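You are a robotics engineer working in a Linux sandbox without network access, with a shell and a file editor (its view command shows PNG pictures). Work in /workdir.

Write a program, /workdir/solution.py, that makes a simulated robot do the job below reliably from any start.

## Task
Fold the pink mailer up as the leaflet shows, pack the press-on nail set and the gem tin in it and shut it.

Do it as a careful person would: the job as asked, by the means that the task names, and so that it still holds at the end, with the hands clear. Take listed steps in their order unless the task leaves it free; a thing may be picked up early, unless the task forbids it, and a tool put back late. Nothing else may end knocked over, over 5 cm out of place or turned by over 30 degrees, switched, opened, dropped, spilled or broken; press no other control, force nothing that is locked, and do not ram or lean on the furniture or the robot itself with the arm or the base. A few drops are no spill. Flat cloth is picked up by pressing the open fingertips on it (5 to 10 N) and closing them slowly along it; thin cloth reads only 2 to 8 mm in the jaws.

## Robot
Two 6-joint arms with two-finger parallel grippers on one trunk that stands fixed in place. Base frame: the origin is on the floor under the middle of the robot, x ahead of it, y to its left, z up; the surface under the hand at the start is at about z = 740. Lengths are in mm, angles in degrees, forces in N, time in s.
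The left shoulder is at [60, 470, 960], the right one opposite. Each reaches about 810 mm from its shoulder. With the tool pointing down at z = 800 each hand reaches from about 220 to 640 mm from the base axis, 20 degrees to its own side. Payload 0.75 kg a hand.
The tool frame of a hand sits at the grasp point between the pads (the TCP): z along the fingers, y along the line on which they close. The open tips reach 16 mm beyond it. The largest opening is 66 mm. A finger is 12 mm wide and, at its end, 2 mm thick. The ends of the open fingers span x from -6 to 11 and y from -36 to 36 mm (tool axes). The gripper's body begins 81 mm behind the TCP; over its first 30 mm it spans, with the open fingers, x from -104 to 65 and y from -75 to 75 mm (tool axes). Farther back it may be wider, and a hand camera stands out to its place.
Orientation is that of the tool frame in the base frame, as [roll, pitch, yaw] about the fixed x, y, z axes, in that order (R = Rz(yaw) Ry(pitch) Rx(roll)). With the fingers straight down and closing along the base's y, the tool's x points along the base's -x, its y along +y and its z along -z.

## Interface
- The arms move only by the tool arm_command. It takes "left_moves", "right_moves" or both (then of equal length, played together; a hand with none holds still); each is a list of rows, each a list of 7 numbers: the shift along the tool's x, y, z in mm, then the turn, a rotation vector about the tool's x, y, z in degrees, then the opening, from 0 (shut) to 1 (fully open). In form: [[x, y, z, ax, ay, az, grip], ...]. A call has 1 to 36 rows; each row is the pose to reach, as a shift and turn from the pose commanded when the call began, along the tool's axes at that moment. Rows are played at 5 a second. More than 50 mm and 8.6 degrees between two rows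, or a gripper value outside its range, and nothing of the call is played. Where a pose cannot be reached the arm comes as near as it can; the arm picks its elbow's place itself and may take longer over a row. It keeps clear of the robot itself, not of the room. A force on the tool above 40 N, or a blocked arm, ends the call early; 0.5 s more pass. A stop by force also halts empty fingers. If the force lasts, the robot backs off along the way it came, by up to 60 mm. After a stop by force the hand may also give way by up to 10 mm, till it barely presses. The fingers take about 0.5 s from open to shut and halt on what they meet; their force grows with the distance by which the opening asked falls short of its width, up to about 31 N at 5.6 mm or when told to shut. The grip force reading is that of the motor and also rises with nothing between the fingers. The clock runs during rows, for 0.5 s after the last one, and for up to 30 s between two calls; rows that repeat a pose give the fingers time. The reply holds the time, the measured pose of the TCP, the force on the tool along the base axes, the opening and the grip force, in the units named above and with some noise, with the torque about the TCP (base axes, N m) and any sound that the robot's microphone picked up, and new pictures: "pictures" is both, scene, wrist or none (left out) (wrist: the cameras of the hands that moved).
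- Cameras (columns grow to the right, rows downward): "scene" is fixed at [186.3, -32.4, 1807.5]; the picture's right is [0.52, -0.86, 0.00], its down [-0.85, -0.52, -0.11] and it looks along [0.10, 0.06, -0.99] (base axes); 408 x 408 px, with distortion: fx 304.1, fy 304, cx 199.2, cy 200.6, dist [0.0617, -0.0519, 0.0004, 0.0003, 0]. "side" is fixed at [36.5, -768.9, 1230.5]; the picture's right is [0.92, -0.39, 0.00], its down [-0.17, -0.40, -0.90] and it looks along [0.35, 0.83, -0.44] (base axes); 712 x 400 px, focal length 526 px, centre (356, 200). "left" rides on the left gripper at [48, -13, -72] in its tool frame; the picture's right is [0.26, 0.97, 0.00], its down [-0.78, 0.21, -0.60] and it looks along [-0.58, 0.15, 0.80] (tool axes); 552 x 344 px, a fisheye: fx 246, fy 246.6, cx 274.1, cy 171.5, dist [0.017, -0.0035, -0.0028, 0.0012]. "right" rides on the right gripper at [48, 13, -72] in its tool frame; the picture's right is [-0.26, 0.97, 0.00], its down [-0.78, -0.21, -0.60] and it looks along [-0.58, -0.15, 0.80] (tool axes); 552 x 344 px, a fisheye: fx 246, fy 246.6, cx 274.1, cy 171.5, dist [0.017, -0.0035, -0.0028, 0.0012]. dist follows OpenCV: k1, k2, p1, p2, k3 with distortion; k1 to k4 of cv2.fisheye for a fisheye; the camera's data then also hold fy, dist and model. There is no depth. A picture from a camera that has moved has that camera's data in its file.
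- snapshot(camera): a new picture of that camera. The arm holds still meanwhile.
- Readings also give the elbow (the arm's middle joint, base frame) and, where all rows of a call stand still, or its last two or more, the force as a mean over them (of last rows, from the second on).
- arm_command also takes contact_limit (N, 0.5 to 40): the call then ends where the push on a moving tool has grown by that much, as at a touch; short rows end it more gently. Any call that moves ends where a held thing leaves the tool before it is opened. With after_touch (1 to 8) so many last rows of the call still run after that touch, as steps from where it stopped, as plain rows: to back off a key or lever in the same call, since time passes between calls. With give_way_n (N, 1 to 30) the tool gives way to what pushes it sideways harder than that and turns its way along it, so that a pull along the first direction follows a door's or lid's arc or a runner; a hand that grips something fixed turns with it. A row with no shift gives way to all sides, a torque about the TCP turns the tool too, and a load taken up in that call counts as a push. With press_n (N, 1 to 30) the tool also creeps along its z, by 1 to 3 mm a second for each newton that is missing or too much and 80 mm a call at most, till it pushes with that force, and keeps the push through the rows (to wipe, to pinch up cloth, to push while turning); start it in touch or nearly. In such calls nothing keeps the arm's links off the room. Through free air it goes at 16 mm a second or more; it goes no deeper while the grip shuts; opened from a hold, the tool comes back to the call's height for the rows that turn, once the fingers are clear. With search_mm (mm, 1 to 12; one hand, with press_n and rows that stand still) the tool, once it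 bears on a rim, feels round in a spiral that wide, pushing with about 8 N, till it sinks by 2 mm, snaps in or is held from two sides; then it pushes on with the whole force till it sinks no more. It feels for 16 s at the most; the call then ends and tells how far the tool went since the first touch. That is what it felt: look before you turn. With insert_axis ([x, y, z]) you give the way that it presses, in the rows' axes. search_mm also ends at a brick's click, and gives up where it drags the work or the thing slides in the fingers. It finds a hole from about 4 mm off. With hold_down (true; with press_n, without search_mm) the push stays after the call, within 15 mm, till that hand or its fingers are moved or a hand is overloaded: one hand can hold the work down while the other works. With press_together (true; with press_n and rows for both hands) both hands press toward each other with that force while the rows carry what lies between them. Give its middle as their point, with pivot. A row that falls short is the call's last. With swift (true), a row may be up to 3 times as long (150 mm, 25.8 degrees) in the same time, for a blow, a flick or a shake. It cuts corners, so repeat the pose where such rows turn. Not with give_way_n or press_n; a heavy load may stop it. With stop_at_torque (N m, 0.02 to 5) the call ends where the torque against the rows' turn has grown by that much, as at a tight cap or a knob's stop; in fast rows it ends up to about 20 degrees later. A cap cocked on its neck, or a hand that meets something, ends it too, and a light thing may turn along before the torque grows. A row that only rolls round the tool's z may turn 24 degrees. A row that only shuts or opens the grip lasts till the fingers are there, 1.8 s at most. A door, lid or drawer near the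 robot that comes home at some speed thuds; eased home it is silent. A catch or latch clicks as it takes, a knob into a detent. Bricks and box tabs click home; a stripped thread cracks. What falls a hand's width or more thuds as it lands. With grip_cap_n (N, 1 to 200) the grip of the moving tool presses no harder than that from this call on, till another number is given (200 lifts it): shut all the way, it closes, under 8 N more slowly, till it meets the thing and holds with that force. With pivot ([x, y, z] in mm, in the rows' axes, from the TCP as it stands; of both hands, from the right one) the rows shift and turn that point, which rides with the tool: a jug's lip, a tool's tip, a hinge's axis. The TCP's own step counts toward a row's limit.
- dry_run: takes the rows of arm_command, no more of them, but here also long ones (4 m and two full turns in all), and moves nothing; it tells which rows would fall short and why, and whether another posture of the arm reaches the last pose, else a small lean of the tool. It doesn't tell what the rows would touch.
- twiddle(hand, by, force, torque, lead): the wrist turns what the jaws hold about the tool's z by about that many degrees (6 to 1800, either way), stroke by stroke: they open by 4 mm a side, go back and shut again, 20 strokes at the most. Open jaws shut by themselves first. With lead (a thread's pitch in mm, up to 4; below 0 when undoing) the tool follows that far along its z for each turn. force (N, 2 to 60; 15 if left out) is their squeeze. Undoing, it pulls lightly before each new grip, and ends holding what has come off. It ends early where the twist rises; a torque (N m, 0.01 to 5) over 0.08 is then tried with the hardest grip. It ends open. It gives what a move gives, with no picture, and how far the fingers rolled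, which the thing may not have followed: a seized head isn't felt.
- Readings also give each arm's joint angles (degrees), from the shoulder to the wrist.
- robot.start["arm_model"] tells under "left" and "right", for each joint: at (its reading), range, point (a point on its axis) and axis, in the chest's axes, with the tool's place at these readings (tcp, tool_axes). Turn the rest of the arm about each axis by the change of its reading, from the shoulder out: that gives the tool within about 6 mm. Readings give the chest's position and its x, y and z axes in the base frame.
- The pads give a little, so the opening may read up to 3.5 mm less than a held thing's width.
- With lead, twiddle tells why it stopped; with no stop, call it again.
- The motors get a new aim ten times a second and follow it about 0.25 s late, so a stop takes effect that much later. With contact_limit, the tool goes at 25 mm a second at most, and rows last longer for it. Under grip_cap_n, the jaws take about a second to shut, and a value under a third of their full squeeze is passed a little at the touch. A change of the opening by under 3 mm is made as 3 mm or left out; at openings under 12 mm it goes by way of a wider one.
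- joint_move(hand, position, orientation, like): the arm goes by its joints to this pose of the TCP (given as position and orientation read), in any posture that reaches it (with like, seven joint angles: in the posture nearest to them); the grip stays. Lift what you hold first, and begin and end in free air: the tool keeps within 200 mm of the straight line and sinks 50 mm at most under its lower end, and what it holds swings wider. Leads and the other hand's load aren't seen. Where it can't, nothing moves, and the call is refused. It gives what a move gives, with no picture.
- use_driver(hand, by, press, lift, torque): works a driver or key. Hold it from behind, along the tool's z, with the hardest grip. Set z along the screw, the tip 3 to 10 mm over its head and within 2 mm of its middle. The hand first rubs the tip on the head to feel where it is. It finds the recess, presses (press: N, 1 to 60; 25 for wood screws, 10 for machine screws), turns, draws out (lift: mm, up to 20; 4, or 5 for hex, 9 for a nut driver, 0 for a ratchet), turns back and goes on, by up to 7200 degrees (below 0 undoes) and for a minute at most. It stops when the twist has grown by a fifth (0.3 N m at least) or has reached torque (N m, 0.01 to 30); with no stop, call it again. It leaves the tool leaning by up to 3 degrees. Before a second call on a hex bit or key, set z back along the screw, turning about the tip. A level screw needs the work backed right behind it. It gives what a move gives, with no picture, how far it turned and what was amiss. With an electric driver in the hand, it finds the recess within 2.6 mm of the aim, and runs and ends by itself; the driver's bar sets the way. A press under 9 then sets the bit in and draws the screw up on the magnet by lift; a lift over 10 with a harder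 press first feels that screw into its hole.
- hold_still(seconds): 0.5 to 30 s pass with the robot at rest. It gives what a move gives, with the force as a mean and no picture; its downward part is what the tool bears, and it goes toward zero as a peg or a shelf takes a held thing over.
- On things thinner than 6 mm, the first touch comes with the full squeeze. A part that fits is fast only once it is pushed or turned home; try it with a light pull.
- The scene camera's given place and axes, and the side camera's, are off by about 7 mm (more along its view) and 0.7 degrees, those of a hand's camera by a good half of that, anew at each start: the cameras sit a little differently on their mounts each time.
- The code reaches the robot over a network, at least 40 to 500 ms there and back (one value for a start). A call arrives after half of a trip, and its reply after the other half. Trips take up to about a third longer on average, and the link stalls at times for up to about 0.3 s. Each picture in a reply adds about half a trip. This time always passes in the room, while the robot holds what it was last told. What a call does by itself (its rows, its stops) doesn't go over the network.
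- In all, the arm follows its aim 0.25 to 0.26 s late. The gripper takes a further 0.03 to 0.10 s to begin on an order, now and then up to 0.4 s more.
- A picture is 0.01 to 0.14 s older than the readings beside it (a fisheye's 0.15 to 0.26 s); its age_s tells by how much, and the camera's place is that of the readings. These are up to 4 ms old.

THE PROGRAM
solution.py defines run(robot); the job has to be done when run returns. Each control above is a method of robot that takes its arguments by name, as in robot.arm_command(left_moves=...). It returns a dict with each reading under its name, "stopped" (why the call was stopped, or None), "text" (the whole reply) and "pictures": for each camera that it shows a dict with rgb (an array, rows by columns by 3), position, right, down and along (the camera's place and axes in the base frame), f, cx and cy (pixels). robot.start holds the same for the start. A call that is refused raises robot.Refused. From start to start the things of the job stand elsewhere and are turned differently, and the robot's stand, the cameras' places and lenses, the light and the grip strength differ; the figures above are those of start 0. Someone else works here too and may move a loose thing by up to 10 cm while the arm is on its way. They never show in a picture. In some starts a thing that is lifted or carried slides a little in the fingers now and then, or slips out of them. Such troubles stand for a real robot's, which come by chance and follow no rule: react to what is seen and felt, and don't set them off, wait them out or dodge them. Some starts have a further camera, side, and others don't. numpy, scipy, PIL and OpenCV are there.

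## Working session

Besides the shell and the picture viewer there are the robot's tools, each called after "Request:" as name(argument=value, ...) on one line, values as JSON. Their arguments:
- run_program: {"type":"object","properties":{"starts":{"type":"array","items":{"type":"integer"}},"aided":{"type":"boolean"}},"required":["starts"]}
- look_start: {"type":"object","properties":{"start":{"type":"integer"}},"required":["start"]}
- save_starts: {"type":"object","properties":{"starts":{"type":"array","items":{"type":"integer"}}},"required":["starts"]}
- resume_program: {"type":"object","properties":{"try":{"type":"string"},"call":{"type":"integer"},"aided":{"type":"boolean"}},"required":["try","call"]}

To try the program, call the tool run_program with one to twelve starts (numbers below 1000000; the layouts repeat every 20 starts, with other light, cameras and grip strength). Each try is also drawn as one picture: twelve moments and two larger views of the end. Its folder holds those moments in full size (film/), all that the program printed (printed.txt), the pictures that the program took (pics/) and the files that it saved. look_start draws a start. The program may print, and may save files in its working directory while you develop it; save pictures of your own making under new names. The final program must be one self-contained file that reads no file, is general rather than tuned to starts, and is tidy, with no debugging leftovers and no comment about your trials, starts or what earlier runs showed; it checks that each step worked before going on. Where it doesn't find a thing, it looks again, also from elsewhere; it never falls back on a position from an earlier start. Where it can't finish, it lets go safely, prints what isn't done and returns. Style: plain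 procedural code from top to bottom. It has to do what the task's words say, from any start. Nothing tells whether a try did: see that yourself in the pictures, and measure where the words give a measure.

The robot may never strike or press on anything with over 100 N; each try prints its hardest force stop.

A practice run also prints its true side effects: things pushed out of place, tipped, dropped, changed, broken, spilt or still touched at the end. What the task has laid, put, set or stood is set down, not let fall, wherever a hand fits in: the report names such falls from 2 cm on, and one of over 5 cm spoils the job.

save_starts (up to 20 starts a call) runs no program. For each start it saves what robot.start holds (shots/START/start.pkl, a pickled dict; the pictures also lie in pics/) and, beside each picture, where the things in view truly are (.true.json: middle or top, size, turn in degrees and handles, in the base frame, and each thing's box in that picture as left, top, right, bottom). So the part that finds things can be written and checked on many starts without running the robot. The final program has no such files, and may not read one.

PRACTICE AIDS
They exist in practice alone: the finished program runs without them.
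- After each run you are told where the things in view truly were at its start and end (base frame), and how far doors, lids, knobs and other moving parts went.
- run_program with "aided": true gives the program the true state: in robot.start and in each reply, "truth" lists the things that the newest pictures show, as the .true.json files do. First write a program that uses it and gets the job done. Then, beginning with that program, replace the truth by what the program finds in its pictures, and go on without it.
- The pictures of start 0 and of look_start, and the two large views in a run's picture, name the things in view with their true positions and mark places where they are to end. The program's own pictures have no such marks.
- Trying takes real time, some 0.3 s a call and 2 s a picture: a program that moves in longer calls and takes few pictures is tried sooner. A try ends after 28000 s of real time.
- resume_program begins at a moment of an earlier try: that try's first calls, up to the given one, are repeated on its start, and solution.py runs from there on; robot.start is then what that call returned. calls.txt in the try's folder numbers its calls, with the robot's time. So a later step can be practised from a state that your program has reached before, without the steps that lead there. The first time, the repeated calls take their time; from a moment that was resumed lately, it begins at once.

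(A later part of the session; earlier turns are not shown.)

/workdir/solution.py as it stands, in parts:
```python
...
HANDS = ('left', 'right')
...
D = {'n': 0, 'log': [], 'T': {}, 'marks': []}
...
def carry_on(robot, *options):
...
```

```bash
cd /workdir && cat x2.py && cat dev.py && cat mk && wc -l src/*.py
```

```text
def main(robot):
    watched('shut')
    carry_on(robot,('093_start0',529),('093_start14',475),('093_start9',508),('093_start8',471),('093_start10',503),('093_start15',481))
real_see=see
def see(tag='',*c):
    D['hands']=HANDS; real_see(tag,*c)


# ================================================================ development harness
import pickle, copy, glob, traceback, time
np.set_printoptions(precision=1, suppress=True, linewidth=200)
D = {'n': 0, 'log': [], 'T': {}, 'marks': []}
def log(*a):
    with open('log.txt', 'a') as f: print(*a, file=f)
def fm(v, d=0): return '(' + ' '.join('%.*f' % (d, x) for x in v) + ')'
TN = {'front': 'front wall', 'back': 'back wall', 'lid': 'lid', 'tuck': 'tuck flap'}
def tname(n): return 'pink mailer ' + TN.get(n, n.replace('wing', 'lid wing'))
def short(n): return ''.join(w[0] for w in n.split()) + ('i' if 'wing' in n else '')
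def state(): return copy.deepcopy({k: v for k, v in S.items() if k not in ('robot', 'reply')})
class Spy:
    def __init__(s, robot): s.r = robot; s.start = robot.start; s.Refused = robot.Refused
    def __getattr__(s, name):
        def f(**kw):
            r = getattr(s.r, name)(**kw); D['n'] += 1
            for t in r.get('truth') or []: D['T'][t['name']] = t
            D['log'].append((name, dict(n=D['n'], S=state(), kw=kw), r))
            if r.get('stopped'): log(D['n'], 'STOP', r['stopped'][:110])
            for l in r['text'].split('\n'):
                if 'out of reach' in l: log(D['n'], 'SHORT', l[:10], l[58:130]); break
                if 'heard' in l: log(D['n'], l)
            return r
        return f
def truth_line():
    T = D['T']; f = S['fit']; m = T.get('pink mailer')
    if not m: return fm([f['x'], f['y'], f['yaw']]) + ' ' + ' '.join('%s=%.0f' % (short(n), f[n]) for n in S['bent'])
    o = fm([f['x'], f['y'], f['yaw']]) + 'e' + fm([f['x'] - m['centre'][0], f['y'] - m['centre'][1], f['yaw'] - m['yaw'] - 90], 1) + (' TILT%d' % m['tilt'] if m['tilt'] else '')
    for n in PANELS:
        t = T.get(tname(n))
        if t and (abs(t['now'] - f.get(FOLD[n], 0)) > 3 or FOLD[n] in D.get('show', ())): o += ' %s=%.0f/%.0f' % (short(n), f.get(FOLD[n], 0), t['now'])
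    return o
def wrap(name, after):
    inner = globals()[name]
    def f(*a, **k):
        r = inner(*a, **k); after(r, *a, **k); return r
    globals()[name] = f
def _measure(r, views, expected):
    D['show'] = list(expected); log(D['n'], 'see' if r else 'LOST', ''.join(v['camera'][0] for v in views), truth_line(), 'd%.2f' % doubt(views, S['fit']))
def _learn(r, view):
    if not r or D.get('verbose'): log(D['n'], 'learn', view['camera'], r)
def _cal(r, *a):
    log(D['n'], 'cal', truth_line(), *[c[0] + fm(errors(S['fit'], c)[:6 if c == 'scene' else 18], 1) for c in ('scene',) + HANDS])
wrap('measure', _measure); wrap('learn', _learn); wrap('calibrate', _cal)
def mark(tag):
    D['marks'].append((tag, D['n'], state())); log(D['n'], '##', tag, 't=%.0f' % S['reply']['time'])
def restore(robot, run, n):
    d = pickle.load(open(glob.glob('/workdir/runs/%s/marks.pkl' % run)[0], 'rb'))
    S.update([m for m in d if m[1] == n][-1][2]); S['robot'] = robot; S['reply'] = robot.start; D['n'] = n
real_run = globals().get('run')
def run(robot):
    spy = Spy(robot); D['log'].append(('start', dict(n=0), robot.start))
    for t in robot.start.get('truth') or []: D['T'][t['name']] = t
    try: (globals().get('main') or real_run)(spy)
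    except Exception: log(traceback.format_exc()[-900:])
    pickle.dump(D['log'], open('log.pkl', 'wb')); pickle.dump(D['marks'], open('marks.pkl', 'wb'))
def _persist(step, *a):
    mark(step.__name__ + ' ' + ' '.join(map(str, a))); return real_persist(step, *a)
real_persist = persist; persist = _persist
def _item(r, view, item, near, within, top=TABLE + 17):
    t = [t for k, t in D['T'].items() if item in k and 'goal' not in k]
    if t: log(D['n'], 'item', view['camera'][0], item[:4], fm(t[0]['centre']), r and 'e' + fm(r[0] - t[0]['centre'][:2], 1) + ('a%.0f' % ((r[1] - t[0]['yaw'] + 90) % 180 - 90) if item == 'nail set' else ''))
wrap('find_item', _item)
_print = print
def print(*a, **k):
    if not k: log('PRINT', *a)
    _print(*a, **k)
def restore_at(robot, run, n):
    l = pickle.load(open('/workdir/runs/%s/log.pkl' % run, 'rb'))
    k = [i for i, e in enumerate(l) if e[1]['n'] == n][0]
    S.update(l[k][1]['S']); 
    if k + 1 < len(l) and l[k][0] == 'snapshot':
        for key in ('fit', 'bent', 'spread'): S[key] = l[k + 1][1]['S'][key]
    S['robot'] = robot; S['reply'] = robot.start; D['n'] = n
def tipnow(h):
    p, R = true_pose(h, joints(h, *read_pose(h)), S['fit']); return p + R @ TIPS
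def tell(tag=''):
    MR, Mt = placing(S['fit'])
    log(D['n'], tag, *['%s%s e%s F%s g%.0f' % (h[0], fm(MR.T @ (tipnow(h) - Mt)), fm(MR.T @ (tipnow(h) - S['aim'][h]['p']), 1), fm(MR.T @ S['reply'][h + '_force']), S['reply'][h + '_opening']) for h in HANDS])
def see(tag='', *cams):
    for c in cams or ('scene',):
        try: S['robot'].snapshot(camera=c)
        except Exception: pass
    T = D['T']; m = T['pink mailer']; MR, Mt = placing(S['fit'])
    o = ' '.join('%s=%.0f' % (short(n), T[tname(n)]['now']) for n in PANELS if tname(n) in T and n != 'floor' and abs(T[tname(n)]['now']) > 1.5)
    log(D['n'], tag, *['%s%s e%s F%s' % (h[0].upper(), fm(MR.T @ (tipnow(h) - Mt)), fm(MR.T @ (tipnow(h) - S['aim'][h]['p'])), fm(MR.T @ S['reply'][h + '_force'])) for h in D.get('hands', HANDS)], '|', o, '|', fm(m['centre']), m['yaw'] + 90, m['tilt'] or '')
real_go = go
def go(plans, *a, **k):
    real_go(plans, *a, **k)
    if D.get('watch'):
        D['hands'] = [h for h in plans][:1]; see('w', 'scene', *D['watch'][1:])
def carry_on(robot, *options):
    best = []
    for run_, n in options:
        t = [float(l.split('t=')[-1]) for l in open('/workdir/runs/%s/log.txt' % run_) if l.startswith('%d ##' % n)][-1]
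        m = [m for m in pickle.load(open('/workdir/runs/%s/marks.pkl' % run_, 'rb')) if m[1] == n][-1]
        best.append((abs(t - robot.start['time']) + sum(np.linalg.norm(m[2]['told'][h][0] - robot.start[h + '_position']) for h in HANDS), run_, n, m[0]))
    _, run_, n, tag = min(best); restore(robot, run_, n); log('resume', run_, n)
    g = globals(); g['begin'] = lambda r: None; inner = g['persist']; D['skip'] = tag
    def skipping(step, *a):
        name = step.__name__ + ' ' + ' '.join(map(str, a))
        if D['skip'] and name != D['skip']: return
        D['skip'] = None
        if name.strip() == D.get('until'): mark(name); raise KeyboardInterrupt
        inner(step, *a)
    g['persist'] = skipping
    try: real_run(robot)
    except KeyboardInterrupt: pass
def watched(*names, cams=()):
    for name in names:
        def f(hand, *a, inner=globals()[name], **k):
            D['watch'] = (1, *[hand if c == 'own' else OTHER[hand] if c == 'other' else c for c in cams])
            try: return inner(hand, *a, **k)
            finally: D['watch'] = None
        globals()[name] = f
def stepwise(*names, cams=()):
    def single(hand, aims, step=30, **o):
        for aim in aims: go({hand: [aim]}, step, **o)
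    for name in names:
        def f(hand, *a, inner=globals()[name], **k):
            g = globals(); keep = g['move']; g['move'] = single
            D['watch'] = (1, *[hand if c == 'own' else OTHER[hand] if c == 'other' else c for c in cams])
            try: return inner(hand, *a, **k)
            finally: D['watch'] = None; g['move'] = keep
        globals()[name] = f
#!/bin/sh
cat src/*.py dev.py $1 > solution.py
  213 src/a_core.py
  223 src/b_see.py
  200 src/c_move.py
  144 src/d_prep.py
  131 src/e_items.py
  495 src/f_fold.py
   63 src/g_run.py
 1469 total
```

```bash
cd /workdir && cat src/f_fold.py
```

```text
# ---------------------------------------------------------------- holding the mailer down

def hold(hand, aim, push, height=110):
    travel(hand, shifted(aim, -10 * (fold('back') > 60), 0, 22), height)
    move(hand, [aim, dict(aim, force=V(0, 0, -push))], 10)
    if abs(TABLE + tip_height(hand) - aim['p'][2]) > 10:
        raise Stopped('the holding hand missed its place')


def release(hand, out=0, up=60):
    aim, x = S['aim'][hand], -10 * (fold('back') > 60)
    move(hand, [slowly(shifted(aim), 4), shifted(aim, x, 0, 20), shifted(aim, x, out * SIDE[hand], up)], 20)


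def hold_card(hand, x, y, R, push):
    hold(hand, at((x, y * SIDE[hand], 4), R), push)


def hold_floor(hand):
    hold_card(hand, 15, 32, lean(hand, 30, 0), 22)


def look_level(holder, **expected):
    """Looks with the floor held down, as the half-creased blank may rock over onto its lid."""
    hold_floor(holder)
    look(OTHER[holder], **expected)
    release(holder, 60)


def hold_inside(hand):
    hold_card(hand, 10, 28, Ry(-16) @ lean(hand, 17, 180), 22)


def hold_flap(hand):
    hold_card(hand, -22, 136, lean(hand, 42, 0), 22)


def over_wall(hand, tilt):
    return Ry(-19) @ lean(hand, tilt, 180)


def on_wall(hand, z, gap):
    """Both fingers laid across the top of the side wall."""
    R = lean(hand, 61, 82, 82)
    return at(V(0, 85 * SIDE[hand], z) - R @ V(9.3, 0, -15), R, gap)


def flank_on(name, folds, point, overhang, R, off, finger=(-1, 0, 0)):
    """Where a fingertip is when its finger lies behind a panel that reaches overhang up the finger."""
    p, normal = on(name, folds, (*point, 0))
    which = np.sign(R[:, 1] @ finger)
    depth = max(normal @ R @ V(x, y, -up) for up in (0, overhang) for y in (0, which * (4 + 0.375 * up))
                for x in (-5 - 0.49 * up, 5 + 0.29 * up))
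    return p - normal * (depth + off), normal


def catch_edge(hand, edge, push, lift, attempt, height):
    """Sets a fingertip on the table beside an edge, presses its pad on the edge and starts it upward."""
    out = 7 + 2 * attempt
    travel(hand, edge(0, out=out, up=14), height)
    move(hand, [edge(0, out=out, up=-5, lift=-7)], 4)
    level = tip_height(hand)
    against(hand, [dict(edge(0, push=push + 1, up=level - 2, lift=-2), rows=6, stuck=True),
                   slowly(edge(0, push=push, up=level + 4, lift=lift), 9)], 6, 0.5)
    return level


# ---------------------------------------------------------------- the front and the back wall

def lever_up(hand, attempt):
    """Lifts the blank by its front edge about the back crease."""
    def edge(angle, out=0, push=0, up=0, lift=0):
        p = V(51.5, 30 * SIDE[hand], 1.5 + up) + Ry(angle) @ V(-162.5 - out, 0, -0.5)
        return at(p, Ry(-9) @ lean(hand, 0, -90), 66, Ry(angle) @ V(push, 0, lift), (-1, 0, 0))

    push = 10 + attempt
    level = catch_edge(hand, edge, push, 1.5, attempt, 60)
    against(hand, [edge(angle, 0, push, level, 1.5) for angle in [*range(3, 30, 2), *range(32, 54, 3)]], 9, 0.5)
    against(hand, [edge(44, 0, 4), edge(36, 0, 2), edge(28), edge(22, 20), edge(28, 25)], 12, 0.5)


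def slant():
    """The angle of the back wall and the lid, taken as one flat board."""
    return fold('back') + 0.6 * fold('lid')


def behind_lid(hand, back, front=0, off=0, push=0, reach=170, way=1):
    """Shut fingers behind the lid, or with way -1 before it, reach from the back crease; front turns it all about
    the front crease."""
    total = front + back
    depth = way * (ramp(total, (10, 25.5), (50, 17.5), (90, 11.5), (120, 6.5), (135, 2.5)) + off) - 1.5
    p, normal = on('back', {'back': back}, (51.5 + reach, SIDE[hand] * ramp(total, (100, 58), (130, 50)), -depth))
    crease = PANELS['front'][1]
    R = lean(hand, ramp(total, (20, 57), (60, 62), (100, 62), (135, 30)), 90, 90 + way * ramp(total, (50, 0), (120, 12)))
    return at(crease + Ry(-front) @ (p - crease), R, 0, Ry(-front) @ normal * push * way)


def get_behind_lid(hand, way=1):
    aim = behind_lid(hand, slant() - way * 0.07 * fold('back'), off=4, way=way)
    travel(hand, shifted(aim, y=85 * SIDE[hand]), 100)
    move(hand, [aim], 15)


def leave_lid(hand, aims):
    move(hand, aims + [shifted(aims[-1], y=100 * SIDE[hand])], 25)


def behind_front(hand, angle, push=0, force=0, out=0):
    """The near fingertip's pad behind the front wall."""
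    back = ramp(angle, (50, 12), (140, 10))
    R, t = frames({'front': angle})['front']
    edge = R @ V(-111, SIDE[hand] * ramp(angle, (50, 30), (110, 45)), 0) + t
    down = Ry(-back) @ V(0, 0, -1) if angle < 90 - back else R[:, 0]
    return at(edge + down * ramp(angle, (30, 7.5), (60, 13.5), (140, 13.5), (152, 10)) - V(out, 0, 0),
              Ry(-back) @ lean(hand, ramp(angle, (40, 0), (110, 22)), -90), ramp(angle, (70, 66), (100, 40)),
              R @ V(push, 0, force), (-1, 0, 0))


def bear_down(hand, push, top):
    """Goes on bending a wall that lies far over, as far as top or a safe force, and lets the crease set."""
    for angle in range(149, top + 1, 3):
        against(hand, [slowly(push(angle), 2)], 6, 0.5)
        if np.linalg.norm(S['reply'][hand + '_force']) > 30:
            break
    dwell(12)
    return angle


def push_front(hand, top):
    """Bends the front wall toward top and lets it spring back."""
    def push(angle):
        force = ramp(angle, (10, 1), (14, 3), (140, 3.5), (146, 4), (152, 8), (164, 10)) if top > 120 else 1
        return behind_front(hand, angle, ramp(angle, (25, 6), (55, 0)), force)

    first = max(10, fold('front') - 4)
    travel(hand, behind_front(hand, first, out=14), 110)
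    against(hand, [slowly(push(first), 5), *map(push, sweep(first, min(top, 146), 4))], 6, 0.5)
    if top > 146:
        top = bear_down(hand, push, top)
    last = behind_front(hand, 70, out=12)
    against(hand, [behind_front(hand, angle) for angle in sweep(top - 12, 75, 10)] + [last, shifted(last, z=50)], 15, 0.5)


def overbend_back(hand, top):
    """Bends the back wall over the floor, the fingers moving down the lid toward the crease."""
    def push(angle):
        reach = ramp(angle, (110, 170), (120, 160), (128, 120), (134, 85), (138, 68), (146, 64))
        aim = behind_lid(hand, angle, push=max(160 / reach, ramp(angle, (138, 0), (146, 9), (153, 12), (160, 13))),
                         reach=reach)
        return dict(aim, force=aim['force'] - Rz(fold('yaw')) @ V(2 * (angle > 140), 0, 0))

    get_behind_lid(hand)
    move(hand, [push(angle) for angle in [*sweep(fold('back'), 110, 7), 120, 128, 134, 138]], 17)
    move(hand, [push(146)], 6)
    bear_down(hand, push, top)
    leave_lid(hand, [behind_lid(hand, angle, reach=reach) for angle, reach in
                     ((150, 64), (138, 68), (128, 120), (118, 160), (100, 170), (75, 170))])


def start_creases(lid_hand):
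    """Bends both cross creases a little, so that a finger gets under the lid and under the front wall."""
    front_hand = OTHER[lid_hand]
    for attempt in attempts(lambda: fold('back') > 10, 'the back crease does not bend'):
        hold_card(lid_hand, 78, 30, lean(lid_hand, 28, 0), 22)
        look(front_hand)
        lever_up(front_hand, attempt)
        release(lid_hand, 60)
        look_level(lid_hand, back=16, front=0)
    for attempt in attempts(lambda: fold('front') > 8, 'the front crease does not bend'):
        hold_card(front_hand, -78, 30, Ry(-8) @ lean(front_hand, 25, 90), 20)
        look(lid_hand)
        back, top = fold('back'), 58 + 6 * attempt
        get_behind_lid(lid_hand)
        move(lid_hand, [behind_lid(lid_hand, back, angle, push=1) for angle in sweep(4, top, 4)], 20)
        leave_lid(lid_hand, [behind_lid(lid_hand, back, angle) for angle in sweep(top - 8, 6, 8)])
        release(front_hand, 60)
        look_level(lid_hand, back=18, front=14)


def raise_front(hand):
    hold_floor(OTHER[hand])
    look(hand)
    for attempt in attempts(lambda: fold('front') > 91, 'the front wall does not stay up', lambda: fold('front') > 80):
        push_front(hand, 164 + 3 * attempt)
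        look(hand, front=89, left_front_ear=-20, right_front_ear=-20)
    release(OTHER[hand], 60, 100)


def raise_back(hand):
    holder = OTHER[hand]
    for _ in attempts(lambda: fold('back') > 33, 'the back wall does not rise'):
        hold_card(holder, -8, 30, Ry(-8) @ lean(holder, 22, 180), 20)
        look(hand)
        get_behind_lid(hand)
        move(hand, [behind_lid(hand, angle, push=1) for angle in sweep(fold('back'), 106, 6)], 20)
        leave_lid(hand, [behind_lid(hand, angle) for angle in sweep(96, 36, 8)])
        look(hand, back=44, lid=3)
        release(holder, 0, 100)
    hold_flap(holder)
    look(hand)
    for attempt in attempts(lambda: fold('back') > 90, 'the back wall does not stay up', lambda: fold('back') > 80):
        overbend_back(hand, 155 + 3 * attempt)
        look(hand, back=92, front=72, left_back_ear=-30, right_back_ear=-30)
    release(holder, 60)


def nudge_lid(hand, beyond):
    way = 1 if slant() < 89 else -1
    top = 89 + way * beyond
    get_behind_lid(hand, way)
    move(hand, [behind_lid(hand, angle, push=0.5, way=way) for angle in sweep(slant() - way * 4, top, 3)], 20)
    leave_lid(hand, [behind_lid(hand, top - way * 7, way=way)])


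def square_front(hand):
    """Pinches the front wall, which sets it parallel to the pads."""
    astride = at((-51.5, 15 * SIDE[hand], 14), Ry(-1.5) @ lean(hand, 15, -90), 66)
    travel(hand, astride, 90)
    move(hand, [slowly(dict(astride, gap=0), 6), slowly(dict(astride, gap=0), 4), slowly(astride, 4), shifted(astride, z=80)])


def stand_upright(hand):
    """Rights the front and the back wall. If they lean out, the ears block the side walls; if they lean in, the
    front wall's top edge and the lid's wings do."""
    hold_flap(OTHER[hand])
    look(hand)
    for attempt in attempts(lambda: 87.3 < slant() < 91, 'the back wall is not upright', lambda: 85 < slant() < 92):
        nudge_lid(hand, 1 + attempt)
        look(hand, back=89, lid=0)
    for _ in attempts(lambda: fold('front') > 62, 'the front wall leans out'):
        push_front(hand, 96)
        look(hand, front=89)
    square_front(hand)
    look(hand, front=89)
    release(OTHER[hand], 60)


# ---------------------------------------------------------------- the ears and the side walls

def behind_ear(hand, wall, angle, off=0, push=0):
    """Shut fingers on the outside of an ear. They start low, or the wall would lean in and jam the ear's corner."""
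    way = 1 if wall == 'back' else -1
    heading = 90 + way * ramp(angle, (-40, 8), (0, 6), (60, -4), (165, -18), (178, -23))
    R = lean(hand, ramp(angle, (30, 46), (80, 55), (115, 55), (150, 48)), 90 + 90 * way, heading)
    depth = ramp(angle, (-40, 21), (0, 11), (30, 7), (60, 5), (90, 3), (120, 4), (165, 5)) + off
    point = way * ramp(angle, (30, 65), (70, 78), (110, 78), (150, 66)), 122 * SIDE[hand], -depth
    p, normal = on(f'{hand} {wall} ear', {wall: max(fold(wall), 80), f'{hand} {wall} ear': angle}, point)
    return at((*p[:2], max(p[2], 14)), R, 0, normal * push)


def fold_ears(hand):
    hold_inside(OTHER[hand])
    look(hand)
    for wall in ('back', 'front'):
        name = f'{hand} {wall} ear'
        for _ in attempts(lambda: fold(name) > 75, f'the {name} does not stay in'):
            first = -41 if wall == 'back' else -33
            start = behind_ear(hand, wall, first, ramp(fold(wall), (55, 30), (80, 8)))
            travel(hand, backed(start, 45), 90)
            move(hand, [start], 15)
            move(hand, [behind_ear(hand, wall, angle, push=1.1) for angle in sweep(first, 165, 9)]
                 + [slowly(behind_ear(hand, wall, 180, push=2), 3)])
            dwell(4)
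            aims = [behind_ear(hand, wall, angle) for angle in range(165, 80, -15)]
            move(hand, aims + [backed(aims[-1], 60)])
            look(hand, ahead=55 if wall == 'front' else -55, **{name: 96, wall: 72})
    release(OTHER[hand], 0, 110)
    look(*HANDS)


def lift_flap(hand, attempt):
    """Raises a side flap by its edge, then gets a fingertip under it and bends it up to stay raised."""
    s = SIDE[hand]

    def finger(angle, radius, tilt, up=0, push=0, lift=0):
        p = V(-15, 88.3, 1 + up) + Rx(angle) @ V(0, radius, 0)
        return at(p * V(1, s, 1), lean(hand, tilt, 0), ramp(angle, (50, 66), (90, 45)),
                  Rx(angle) @ V(0, -push, lift) * V(1, s, 1), (0, s, 0))

    def edge(angle, out=0, push=0, up=0, lift=0):
        return finger(angle, 123.7 + out, 9, up, push, lift)

    def under(angle, lift=0):
        return finger(angle, ramp(angle, (3, 110), (7, 101), (17, 97)), ramp(angle, (50, 45), (90, 35)), lift=lift)

    if fold(hand + ' outer wall') + fold(hand + ' hem') < 8:
        push = 9 + attempt
        level = catch_edge(hand, edge, push, 1, attempt, 90)
        against(hand, [edge(angle, 0, push, level, 1.5) for angle in range(4, 45, 3)], 7, 0.5)
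        move(hand, [edge(34, -4), edge(24, 3), edge(14, 13), finger(6, 135, 45)], 20)
    else:
        travel(hand, finger(6, 135, 45), 120)
    against(hand, [finger(3, 124, 45), under(3), under(7)] + [under(angle, 1) for angle in sweep(17, 92, 9)], 12, 0.5)
    move(hand, [under(75), under(55), under(38), backed(under(38), 90)])


def roll_over(hand):
    """Stands the raised flap up, folds it over the ears and pinches its inner wall against the outer one."""
    s, outer, hem, clicks = SIDE[hand], hand + ' outer wall', hand + ' hem', S['clicks']

    def astride(angle, bend, along, inward=0, down=0, wider=30, off=0):
        """One finger behind the outer wall, the other on the inner wall, so far along it from its crease."""
        folds, R = {outer: angle, hem: bend}, over_wall(hand, ramp(bend, (20, 12), (45, 18), (54, 18), (72, 3)))
        p = flank_on(hand + ' inner wall', folds, (ramp(bend, (45, 2), (72, 7)), s * (154.1 + along)),
                     (58 - along) * (bend < 45), R, off, (0, -s, 0))[0]
        gap = (90 + 62 * cs(angle)[0] + wider - s * p[1]) / abs(R[1, 1])
        return at(p, R, np.clip(gap, 0, 66), (0, -s * inward, -down), (0, -s, 0))

    def pinch(z, gap, push=0):
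        return at((7, s * 89, z), over_wall(hand, 0), gap, (0, 0, -push), (0, s, 0))

    first, bent = np.clip(fold(outer) - 3, 15, 60), np.clip(fold(hem), 0, 50)
    start = astride(first, bent, 24, off=10)
    travel(hand, shifted(start, y=35 * s), 135)
    move(hand, [start] + [astride(angle, bent + 4, 24, 1.5) for angle in sweep(first, 90, 9)], 15)

    # The crease that yields first takes nearly all the bend. A push close to the creases makes it the upper one.
    stroke = (14, 14, 6, 3), (20, 11, 9, 7), (28, 12, 6, 6), (36, 17, 4, 4), (45, 24, 2, 3), (54, 30, 1, 2)
    move(hand, [astride(90, *step) for step in stroke if step[0] > bent], 4)
    move(hand, [slowly(astride(90, 54, 30, 0, 2, 0), 4), astride(90, 63, 36, 0, 2, 0), astride(90, 72, 42, 0, 2, 0)], 6)
    for _ in range(TRIES):
        move(hand, [slowly(pinch(24, 26), 3), slowly(pinch(24, 7), 6), slowly(pinch(24, 7), 2)])
        move(hand, [slowly(pinch(20, 7, 12), 4), slowly(pinch(12, 7, 14), 5)])
        dwell(3)
        move(hand, [slowly(pinch(14, 7), 2), slowly(pinch(16, 22), 3)])
        if S['clicks'] > clicks:
            break
    opened = shifted(pinch(16, 60), y=25 * s)
    move(hand, [slowly(opened, 4), shifted(opened, z=95), shifted(opened, 0, 110 * s, 105)])


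def settle(**folds):
    """Takes folds that are locked out of the measuring."""
    folds = {name.replace('_', ' '): angle for name, angle in folds.items()}
    S['fit'].update(folds)
    S['bent'] = [name for name in S['bent'] if name not in folds]


def fold_side(hand):
    """Makes one double side wall and presses its tab home."""
    holder = OTHER[hand]
    outer, hem = hand + ' outer wall', hand + ' hem'
    second = fold(f'{holder} outer wall') > 80
    if not second and fold(outer) < 80:
        stand_upright(hand)
    if fold(outer) < 22:
        hold_inside(holder)
        look(hand)
        for attempt in attempts(lambda: fold(outer) > 22, f'the {hand} flap does not rise'):
            lift_flap(hand, attempt)
            look(hand, **{outer: 34, hem: 14})
        release(holder, 0, 130)
    if second:
        hold(holder, on_wall(holder, 61.5, 40), 12, 120)
    else:
        hold(holder, at((10, -95 * SIDE[hand], 4), over_wall(holder, -1), 66), 20, 120)
    look(hand, **{outer: fold(outer), hem: fold(hem)})
    clicks = S['clicks']
    for _ in attempts(lambda: fold(outer) > 80, f'the {hand} wall does not stay folded'):
        roll_over(hand)
        look(hand, **{outer: 90, hem: 90})
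    for attempt in range(TRIES):
        hold(hand, on_wall(hand, 61.5, 40), 13 + 4 * attempt, 120)
        release(hand, 60, 50)
        if S['clicks'] > clicks:
            break
    release(holder, 0, 90)
    look(*HANDS, **{outer: 90, hem: 90})
    if fold(outer) < 80:
        raise Stopped(f'the {hand} wall sprang open')
    settle(**{outer: 90, hem: 90, f'{hand} front ear': 90, f'{hand} back ear': 90})


# ---------------------------------------------------------------- the lid

def bend_against_lid(hand, bend, top, away):
    """Folds a flap of the lid to top, closing the fingers on it and the lid, and lets it spring back."""
    start = bend(0, off=8)
    travel(hand, backed(start, away), 120)
    move(hand, [start], 15)
    against(hand, [bend(angle, True) for angle in [*sweep(0, top, 11), top]], 10, 0.95)
    dwell(6)
    last = bend(0.5 * top, off=12)
    against(hand, [bend(angle) for angle in sweep(top - 18, 0.53 * top, 18)] + [last, backed(last, away + 10)], 20, 0.95)


def fold_tuck(hand):
    holder = OTHER[hand]

    def bend(angle, pushing=False, off=0):
        back = ramp(angle, (0, 5), (30, 26), (60, 38), (90, 34), (135, 12))
        reach = ramp(angle, (40, 35), (90, 40))
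        R = Ry(-back) @ lean(hand, ramp(angle, (0, 36), (50, 15), (90, 15), (135, 30)), 90)
        p, normal = flank_on('tuck', dict(UPRIGHT, tuck=angle), (210 + reach, -22 * SIDE[hand]), (53 - reach) * 1.25, R, off)
        p[0] -= pushing * ramp(angle, (0, 0), (20, 6), (60, 6), (100, 0))
        gap = np.clip((ramp(angle, (122, 63), (132, 55)) - p[0]) / cs(back)[0], 0, 66) * ramp(angle, (30, 0), (70, 1))
        return at(p, R, gap, pushing * normal * ramp(angle, (0, 1), (10, 5), (110, 5), (130, 2)), (-1, 0, 0))

    pinch = at((51.5, 48 * SIDE[holder], 124), lean(holder, 72, -90), 40)
    travel(holder, backed(pinch, 110), 120)
    move(holder, [pinch, slowly(dict(pinch, gap=0), 5)], 15)
    look(hand)
    for attempt in attempts(lambda: fold('tuck') > 48, 'the tuck flap does not stay folded'):
        bend_against_lid(hand, bend, 112 + 8 * attempt, 50)
        move(hand, [shifted(S['aim'][hand], y=190 * SIDE[hand])])
        look(hand, tuck=62, lid=0)
    move(holder, [slowly(pinch, 3), backed(pinch, 140)], 20)
    look(*HANDS)


def fold_wing(hand):
    holder, name = OTHER[hand], hand + ' wing'

    def bend(angle, pushing=False, off=0):
        heading = ramp(angle, (0, 88), (30, 68), (60, 60), (90, 64), (130, 84))
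        reach = ramp(angle, (40, 31), (120, 37))
        R = lean(hand, 58, -90, heading)
        p, normal = flank_on(name, {**UPRIGHT, name: angle}, (155.7, SIDE[hand] * (77 + reach)), (50 - reach) * 1.15, R, off)
        p[0] -= pushing * ramp(angle, (0, 0), (20, 5), (60, 4), (100, 0))
        gap = np.clip((ramp(angle, (116, 64), (134, 55)) - p[0]) / cs(heading)[1], 0, 66) * ramp(angle, (30, 0), (70, 1))
        return at(p, R, gap, pushing * normal * ramp(angle, (0, 1), (10, 3), (110, 3), (130, 0)), (-1, 0, 0))

    R = lean(holder, 58, -90)
    rest = at(V(-14, 87 * SIDE[holder], 61.5) - R @ V(-10.9, 0, -12), R, 44)
    travel(holder, shifted(rest, 0, 80 * SIDE[holder], 25), 90)
    hold(holder, rest, 18, 0)
    look(hand)
    for attempt in attempts(lambda: fold(name) > 85, f'the {name} does not stay folded', lambda: fold(name) > 80):
        bend_against_lid(hand, bend, 158 + 3 * attempt, 80)
        look(hand, **{name: 86, 'lid': 0})
    release(holder, 100, 40)
    look(*HANDS)


def lower_lid(hand):
    """Bends the lid's crease with the shut fingers, so that the lid stays half down."""
    def push(lid, force=0, off=0):
        R = Ry(8) @ lean(hand, 34, 90)
        p, normal = flank_on('lid', dict(UPRIGHT, lid=lid), (188, 0), 22, R, off)
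        return at(p, R, 0, normal * force)

    start = push(fold('lid'), off=8)
    travel(hand, backed(start, 45), 190)
    move(hand, [start], 15)
    against(hand, [push(lid, 1) for lid in sweep(fold('lid'), 78, 6)], 8, 0.9)
    dwell(3)
    move(hand, [push(65), push(50), push(35), backed(push(35), 40)], 15)


def on_lid(hand, lid, push=0, back=20, gap=66):
    """The far fingertip on the lid."""
    p, normal = on('lid', dict(UPRIGHT, lid=lid), (177, 0, -0.5))
    return at(p, Ry(-back) @ lean(hand, ramp(back, (-20, 25), (5, 12)), 90), gap, normal * push, (1, 0, 0))


def lead_tuck_in(hand):
    """Pinches the lid's front corner and leads the tuck flap in behind the front wall."""
    def pinch(lid, tuck):
        aim = on_lid(hand, lid, 1, lid + tuck / 2 - 90, min(66, 66 * cs(tuck / 2)[0] + 2.5))
        normal = Rz(fold('yaw')) @ frames(dict(UPRIGHT, lid=lid, tuck=tuck))['tuck'][0][:, 2]
        return dict(aim, force=aim['force'] + normal * ramp(tuck, (70, 0), (115, 3)))

    first, slack = np.clip(fold('lid'), 43, 53), np.clip(fold('tuck'), 55, 85) - 12
    travel(hand, backed(pinch(first - 10, slack), 45), 150)
    move(hand, [pinch(first - 10, slack)], 15)
    move(hand, [*[pinch(first, tuck) for tuck in sweep(slack, 116, 11)], *[pinch(lid, 116) for lid in sweep(first, 69, 6)],
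                slowly(on_lid(hand, 70, 2.5, 24, 43), 3), slowly(on_lid(hand, 71, 3, 15), 3), on_lid(hand, 75, 3)], 8)


def shut(hand):
    holder = OTHER[hand]
    if fold('lid') < 64:
        rest = at((-18, 80 * SIDE[holder], 65), lean(holder, 69, 0))
        hold(holder, rest, 15, 90)
        look(hand)
        for _ in attempts(lambda: fold('lid') > 33, 'the lid does not bend'):
            lower_lid(hand)
            look(hand, lid=44)
        lead_tuck_in(hand)
        move(holder, [slowly(rest, 4), backed(rest, 70)], 15)
    else:
        travel(hand, on_lid(hand, fold('lid') - 12), 130)
    move(hand, [on_lid(hand, 80, 3)], 7)
    if tip_height(hand) > 86:
        raise Stopped('the tuck flap is caught on the front wall')
    move(hand, [on_lid(hand, 85, 3), on_lid(hand, 90, 3), slowly(on_lid(hand, 91, 12), 4)], 7)
    dwell(5)
    release(hand, 60)
    look(*HANDS, lid=90, tuck=89, left_wing=91, right_wing=91)
    if fold('lid') < 83 or fold('tuck') < 78:
        raise Stopped('the lid sprang open')
    if min(fold('left wing'), fold('right wing')) < 60:
        raise Unfinished('a wing of the lid sticks out')
```

```bash
cd /workdir && cat src/c_move.py src/g_run.py
```

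```text
# ---------------------------------------------------------------- moving

def lean(hand, tilt, spin, heading=90):
    """The tool's turn with the fingers leaning inward from the hand's side. At spin 0 the camera is nearest to
    the robot, at 90 it is on the outside."""
    c, s = cs(-SIDE[hand] * heading)
    return turn(tilt * V(s, -c, 0)) @ Rz(-SIDE[hand] * spin) @ Ry(180)


def aim_at(p, R, gap=0, force=(0, 0, 0)):
    """An aim in the base frame: the point between the fingertips, the tool's turn, the opening and the push."""
    return {'p': V(*p), 'R': R, 'gap': gap, 'force': V(*force), 'finger': 0, 'rows': 0, 'stuck': False}


def at(p, R, gap=0, force=(0, 0, 0), finger=(0, 0, 0)):
    """An aim in the mailer's frame. With finger, p is the tip of the finger that lies that way."""
    MR, Mt = placing(S['fit'])
    which = np.sign(R[:, 1] @ finger)
    return dict(aim_at(MR @ (V(*p) - R[:, 1] * which * gap / 2) + Mt, MR @ R, gap, MR @ V(*force)), finger=which)


def shifted(aim, x=0, y=0, z=0):
    return aim_at(aim['p'] + Rz(S['fit']['yaw']) @ V(x, y, z), aim['R'], aim['gap'])


def backed(aim, distance):
    return aim_at(aim['p'] - aim['R'][:, 2] * distance, aim['R'], aim['gap'])


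def slowly(aim, rows):
    return dict(aim, rows=rows)


def tip_height(hand):
    p, R = true_pose(hand, joints(hand, *read_pose(hand)), S['fit'])
    return (p + R @ (TIPS + V(0, S['aim'][hand]['finger'] * S['reply'][hand + '_opening'] / 2, 0)))[2] - TABLE


def adopt(hand):
    """Takes the hand's measured pose as its aim."""
    S['joints'][hand] = joints(hand, *read_pose(hand))
    p, R = true_pose(hand, S['joints'][hand], S['fit'])
    S['aim'][hand] = aim_at(p + R @ TIPS, R, S['aim'][hand]['gap'])


def split(hand, aims, step, swing):
    """The way through the aims, one aim a row."""
    a, way = S['aim'][hand], []
    for b in aims:
        rotation = turn_between(a['R'], b['R'])
        needs = np.linalg.norm([(b['p'] - a['p']) / step, rotation / swing, (b['force'] - a['force']) / 3], axis=1)
        for u in np.linspace(0, 1, (b['rows'] or int(needs.max()) + 1) + 1)[1:]:
            way.append(dict(b, R=a['R'] @ turn(rotation * u),
                            **{key: a[key] + (b[key] - a[key]) * u for key in ('p', 'gap', 'force')}))
        a = b
    return way


def command(hand, aim):
    """The pose to command, beyond the aim by the joints' friction and by what they yield to the push."""
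    q = joints_for(hand, aim)
    if not aim['stuck']:
        S['drag'][hand] = np.clip(S['drag'][hand] + (q - S['joints'][hand]) / 0.4, -1, 1)
    S['joints'][hand], S['aim'][hand] = q, aim
    p, R, points, axes = chain(hand, q)
    touch = p + R @ (TIPS + V(0, aim['finger'] * aim['gap'] / 2, 0))
    torque = np.sum(axes * np.cross((touch - points) / 1000, aim['force']), 1)
    return (*chain(hand, q + S['drag'][hand] * FRICTION + SAG + np.degrees(torque / STIFFNESS))[:2], aim['gap'])


def bridge(a, b):
    """Rows from the poses a to the poses b, each within the limits of a row."""
    rotation = {hand: turn_between(a[hand][1], b[hand][1]) for hand in HANDS}
    count = max(max(np.linalg.norm(b[hand][0] - a[hand][0]) / 49, np.linalg.norm(rotation[hand]) / 8.4)
                for hand in HANDS)
    return [{hand: (a[hand][0] + (b[hand][0] - a[hand][0]) * u, a[hand][1] @ turn(rotation[hand] * u), b[hand][2])
             for hand in HANDS} for u in np.linspace(0, 1, int(count) + 2)[1:]]


def row_to(hand, p, R, gap):
    p0, R0 = S['told'][hand]
    return [*map(float, [*R0.T @ (p - p0), *turn_between(R0, R), np.clip(gap / 66, 0, 1)])]


def note(reply):
    S['reply'] = reply
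    S['clicks'] += reply['text'].count('heard: click')
    return reply


def go(plans, step=30, swing=7, carrying=False, **options):
    """Takes each hand in plans through its list of aims; the other keeps its place and its push."""
    ways = {hand: split(hand, plans.get(hand, [slowly(S['aim'][hand], 1)]), step, swing) for hand in HANDS}
    path = [{hand: command(hand, way[min(i, len(way) - 1)]) for hand, way in ways.items()}
            for i in range(max(map(len, ways.values())))]
    cuts = 0
    while path:
        rows, sources = [], []
        for i, poses in enumerate(path):
            rows += bridge(rows[-1] if rows else S['told'], poses)
            sources += [i] * (len(rows) - len(sources))
        moves = {hand + '_moves': [row_to(hand, *row[hand]) for row in rows[:36]] for hand in HANDS
                 if hand in plans or np.linalg.norm(rows[:36][-1][hand][0] - S['told'][hand][0]) > 0.2}
        reply = note(S['robot'].arm_command(pictures='none', **moves, **options))
        # card that slides out of a pinch counts as a lost load
        cut = re.search(r'out of reach.*?row (\d+)', reply['text']) \
            or not carrying and re.search(r'row (\d+).*left the tool', reply['stopped'] or '')
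        played = int(cut[1]) if cut else min(len(rows), 36)
        for hand in HANDS:
            if reply['stopped'] or hand + ' hand out of reach' in reply['text']:
                S['told'][hand] = read_pose(hand)
                S['adrift'].add(hand)
            elif hand + '_moves' in moves:
                S['told'][hand] = rows[played - 1][hand][:2]
        cuts += bool(cut)
        if cuts > 8 or reply['stopped'] and not cut:
            for hand in HANDS:
                adopt(hand)
            raise Stopped(reply['stopped'] or 'out of reach')
        path = path[sources[played - 1] + 1 if cut or played == len(rows) else sources[played]:]


def anchor(hand):
    """After a call that was cut short, finds the arm's commanded pose anew from where the arm comes to rest."""
    if hand in S['adrift']:
        S['adrift'].remove(hand)
        home = S['aim'][hand]
        for share, way in ((1, V(1, 1, 1)), (1, V(1, 1, 1)), (1 / 2, V(-1, -1, -1)), (1 / 3, V(1, -1, 1)), (1 / 4, V(-1, 1, -1))):
            move(hand, [shifted(home, *15 * way), slowly(home, 3)])
            (p, R), (p0, R0), told = read_pose(hand), chain(hand, S['joints'][hand])[:2], S['told'][hand]
            S['told'][hand] = told[0] + share * (p - p0), told[1] @ turn(share * turn_between(R0, R))


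def move(hand, aims, step=30, **options):
    go({hand: aims}, step, **options)


def dwell(seconds):
    note(S['robot'].hold_still(seconds=seconds))


def against(hand, aims, step, share):
    """Moves one hand while the holding hand bears a share of its sideways push."""
    holding = S['aim'][OTHER[hand]]
    way = [slowly(aim, 1) for aim in split(hand, aims, step, 6)]
    counter = [dict(holding, force=holding['force'] * V(0, 0, 1) - share * aim['force'] * V(1, 1, 0), rows=1)
               for aim in way]
    go({hand: way, OTHER[hand]: counter})
    if TABLE + tip_height(OTHER[hand]) < holding['p'][2] - 14:
        raise Stopped('the holding hand slipped off')


def in_mailer(place):
    return (place[:2] - (fold('x'), fold('y'))) @ Rz(fold('yaw'))[:2, :2]


def route(hand, goal, height):
    """Up to height, across with the joints turning evenly, and down to the goal. Once the lid stands, the hand
    turns only beside the mailer."""
    def ends(aim):
        above = shifted(aim, z=max(0, TABLE + height - aim['p'][2]))
        out = max(0, 200 - in_mailer(aim['p'])[1] * SIDE[hand]) * (fold('back') > 60)
        return above, shifted(above, y=out * SIDE[hand])

    (up, a), (down, b) = ends(S['aim'][hand]), ends(goal)
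    qa, qb = joints_for(hand, a), joints_for(hand, b)
    way = [up, a]
    for u in np.linspace(0, 1, int(abs(qb - qa).max() / 7.5) + 2)[1:-1]:
        R = true_pose(hand, qa + (qb - qa) * u, S['fit'])[1]
        way.append(aim_at(a['p'] + (b['p'] - a['p']) * u, R, a['gap'] + (b['gap'] - a['gap']) * u))
    return way + [b, down, goal]


def travel(hand, goal, height, **options):
    go({hand: route(hand, goal, height)}, 45, 8.2, **options)


def outpost(hand):
    """The place beside the mailer from which a hand looks at it."""
    R = Rz(np.clip(fold('yaw'), -10, 10))
    return aim_at(placing(S['fit'])[1] + R @ V(0, 240 * SIDE[hand], 135), R @ lean(hand, 15, 90), 66)


def look(*hands, ahead=0, **expected):
    """Measures the mailer with the scene camera and from these hands' outposts."""
    expected = {name.replace('_', ' '): angle for name, angle in expected.items()}
    for extra in (0, 40, -40):
        if hands:
            go({hand: route(hand, shifted(outpost(hand), ahead + extra, 0, abs(extra)), 100) for hand in hands}, 45, 8.2)
        for hand in hands:
            anchor(hand)
        if measure([take(camera) for camera in ('scene', *hands)], expected):
            return
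    raise Unfinished('the mailer is not to be seen')


def fold(name):
    return S['fit'].get(name, 0)


# ---------------------------------------------------------------- the job

def attempts(done, complaint, passable=None):
    """Counts the attempts at a step till done() holds; after the last one, passable() will do."""
    for attempt in range(TRIES):
        if done():
            return
        yield attempt
    if not (passable or done)():
        raise Unfinished(complaint)


def back_off():
    """Takes both hands away from the work the way that their fingers came."""
    for _ in range(TRIES):
        try:
            opened = {hand: dict(aim, gap=min(66, S['reply'][hand + '_opening'] + 8)) for hand, aim in S['aim'].items()}
            go({hand: [slowly(shifted(aim), 4), backed(aim, 60), shifted(backed(aim, 60), z=40)]
                for hand, aim in opened.items()}, 15, grip_cap_n=200)
            return stand_aside()
        except Stopped:
            pass


def persist(step, *arguments):
    """Does a step; if a move is stopped, backs off, looks at what it has left and starts the step again."""
    for _ in range(TRIES):
        try:
            if step is not lay_out:
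                drag(ROUGH)
            return step(*arguments)
        except Stopped as stop:
            reason = stop
            back_off()
            look(*HANDS)
    raise Unfinished(f'the hands keep being stopped ({reason})')


def run(robot):
    begin(robot)
    try:
        persist(lay_out)
        lid_hand = S['lid hand']
        persist(start_creases, lid_hand)
        persist(raise_front, OTHER[lid_hand])
        persist(raise_back, lid_hand)
        S['place'] = WORKPLACE
        persist(drag, EXACT)
        for hand in HANDS:
            persist(fold_ears, hand)
        for hand in HANDS:
            persist(fold_side, hand)
        for item in WIDTH:
            persist(pack, item)
        persist(fold_tuck, 'right')
        for hand in HANDS:
            persist(fold_wing, hand)
        persist(shut, 'right')
        stand_aside()
        print('The mailer is folded, packed and shut.')
    except (Unfinished, Stopped, robot.Refused) as trouble:
        print(f'The job is not finished: {trouble}.')
        back_off()
```

```bash
cd /workdir && cat > x2.py <<'EOF'
def main(robot):
    for name in ('hold',): pass
    real_shut = shut
    def shut2(hand):
        D['watch'] = (1,)
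        try: return real_shut(hand)
        finally: D['watch'] = None
    shut2.__name__ = 'shut'
    globals()['shut'] = shut2
    carry_on(robot,('093_start0',529),('093_start14',475),('093_start9',508),('093_start8',471),('093_start10',503),('093_start15',481))
real_see=see
def see(tag='',*c):
    D['hands']=HANDS; real_see(tag,*c)
EOF
./mk x2.py && python -c "import ast;ast.parse(open('solution.py').read())"; ls runs | tail -5
```

```text
093_start15
093_start8
093_start9
094_start14
095_start0
```

Request:
resume_program(try="093_start14", call=475, aided=true)

```text
start 14: the program ran to its end; ended at 1358 s after 42 calls; force stops 0; side effects: none; picture: runs/096_start14/film.png
truly, at the start (base frame, mm): pink mailer middle [386.0, 74.0, 741.0], turned -113.0 degrees; press-on nail set middle [327.0, -246.0, 748.0], turned -45.0 degrees; pink mailer inside top [390.0, 73.0, 743.0], turned -113.0 degrees; gem tin middle [391.0, 351.0, 748.0], turned -118.0 degrees; pink mailer right wall top middle [328.0, -65.0, 741.0], turned to -0.0 degrees (shut 90.0, open 0.0); pink mailer right inner wall middle [316.0, -95.0, 741.0], turned to -0.0 degrees (shut 90.0, open 0.0); pink mailer right outer wall middle [341.0, -35.0, 741.0], turned to -0.0 degrees (shut 90.0, open 0.0); pink mailer right back ear middle [418.0, -56.0, 741.0], turned to 0.0 degrees (shut 90.0, open 0.0); pink mailer left inner wall middle [456.0, 243.0, 741.0], turned to -0.0 degrees (shut 90.0, open 0.0); pink mailer right front ear middle [271.0, 5.0, 741.0], turned to -0.0 degrees (shut 90.0, open 0.0); pink mailer left wall top middle [444.0, 213.0, 741.0], turned to -0.0 degrees (shut 90.0, open 0.0); pink mailer right lid wing middle [497.0, -78.0, 741.0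], turned to 0.0 degrees (shut 90.0, open 0.0); pink mailer left front ear middle [354.0, 204.0, 741.0], turned to -0.0 degrees (shut 90.0, open 0.0); pink mailer left outer wall middle [431.0, 183.0, 741.0], turned to -0.0 degrees (shut 90.0, open 0.0); pink mailer back wall middle [461.0, 43.0, 741.0], turned to -0.0 degrees (shut 90.0, open 0.0); pink mailer front wall middle [311.0, 105.0, 741.0], turned to 0.0 degrees (shut 90.0, open 0.0)
truly, at the end (base frame, mm): pink mailer right wall top middle [415.0, -83.0, 800.0], turned to 94.2 degrees (shut 90.0, open 0.0); pink mailer left wall top middle [410.0, 87.0, 800.0], turned to 94.2 degrees (shut 90.0, open 0.0); pink mailer right outer wall middle [415.0, -87.0, 771.0], turned to 89.6 degrees (shut 90.0, open 0.0); pink mailer left outer wall middle [410.0, 90.0, 771.0], turned to 89.6 degrees (shut 90.0, open 0.0); pink mailer right inner wall middle [414.0, -79.0, 771.0], turned to 85.0 degrees (shut 90.0, open 0.0); pink mailer right lid wing middle [416.0, -75.0, 777.0], turned to 91.0 degrees (shut 90.0, open 0.0); pink mailer left inner wall middle [410.0, 83.0, 771.0], turned to 85.1 degrees (shut 90.0, open 0.0); pink mailer left lid wing middle [412.0, 79.0, 777.0], turned to 89.9 degrees (shut 90.0, open 0.0); purple towel middle [668.0, 564.0, 763.0], its own corners [[590.0, 628.0, 743.0], [662.0, 511.0, 742.0], [779.0, 507.0, 743.0], [634.0, 646.0, 751.0]], 25% lying open; pink mailer lid middle [413.0, 2.0, 798.0], turned to 91.5 degrees (shut 90.0, open 0.0); pink mailer front wall middle [361.0, 1.0, 771.0], turned to 89.3 degrees (shut 90.0, open 0.0); pink mailer tuck flap middle [364.0, 1.0, 770.0], turned to 88.1 degrees (shut 90.0, open 0.0); pink mailer back wall middle [463.0, 3.0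, 771.0], turned to 91.2 degrees (shut 90.0, open 0.0)
truly, parts that move: pink mailer right wall top turns from 90 (shut) to 0 (open) degrees: -0 at the start, -0 to 94.3 on the way, 94.2 at the end; pink mailer right inner wall turns from 90 (shut) to 0 (open) degrees: -0 at the start, -0 to 85 on the way, 85 at the end; pink mailer right outer wall turns from 90 (shut) to 0 (open) degrees: -0 at the start, -0 to 89.6 on the way, 89.6 at the end; pink mailer right back ear turns from 90 (shut) to 0 (open) degrees: 0 at the start, 0 to 0 on the way, 0 at the end; pink mailer left inner wall turns from 90 (shut) to 0 (open) degrees: -0 at the start, -0 to 85.1 on the way, 85.1 at the end; pink mailer right front ear turns from 90 (shut) to 0 (open) degrees: -0 at the start, -0 to 90 on the way, 89.9 at the end; pink mailer left wall top turns from 90 (shut) to 0 (open) degrees: -0 at the start, -0 to 94.5 on the way, 94.2 at the end; pink mailer right lid wing turns from 90 (shut) to 0 (open) degrees: 0 at the start, 0 to 91 on the way, 91 at the end
The mailer is folded, packed and shut.
```

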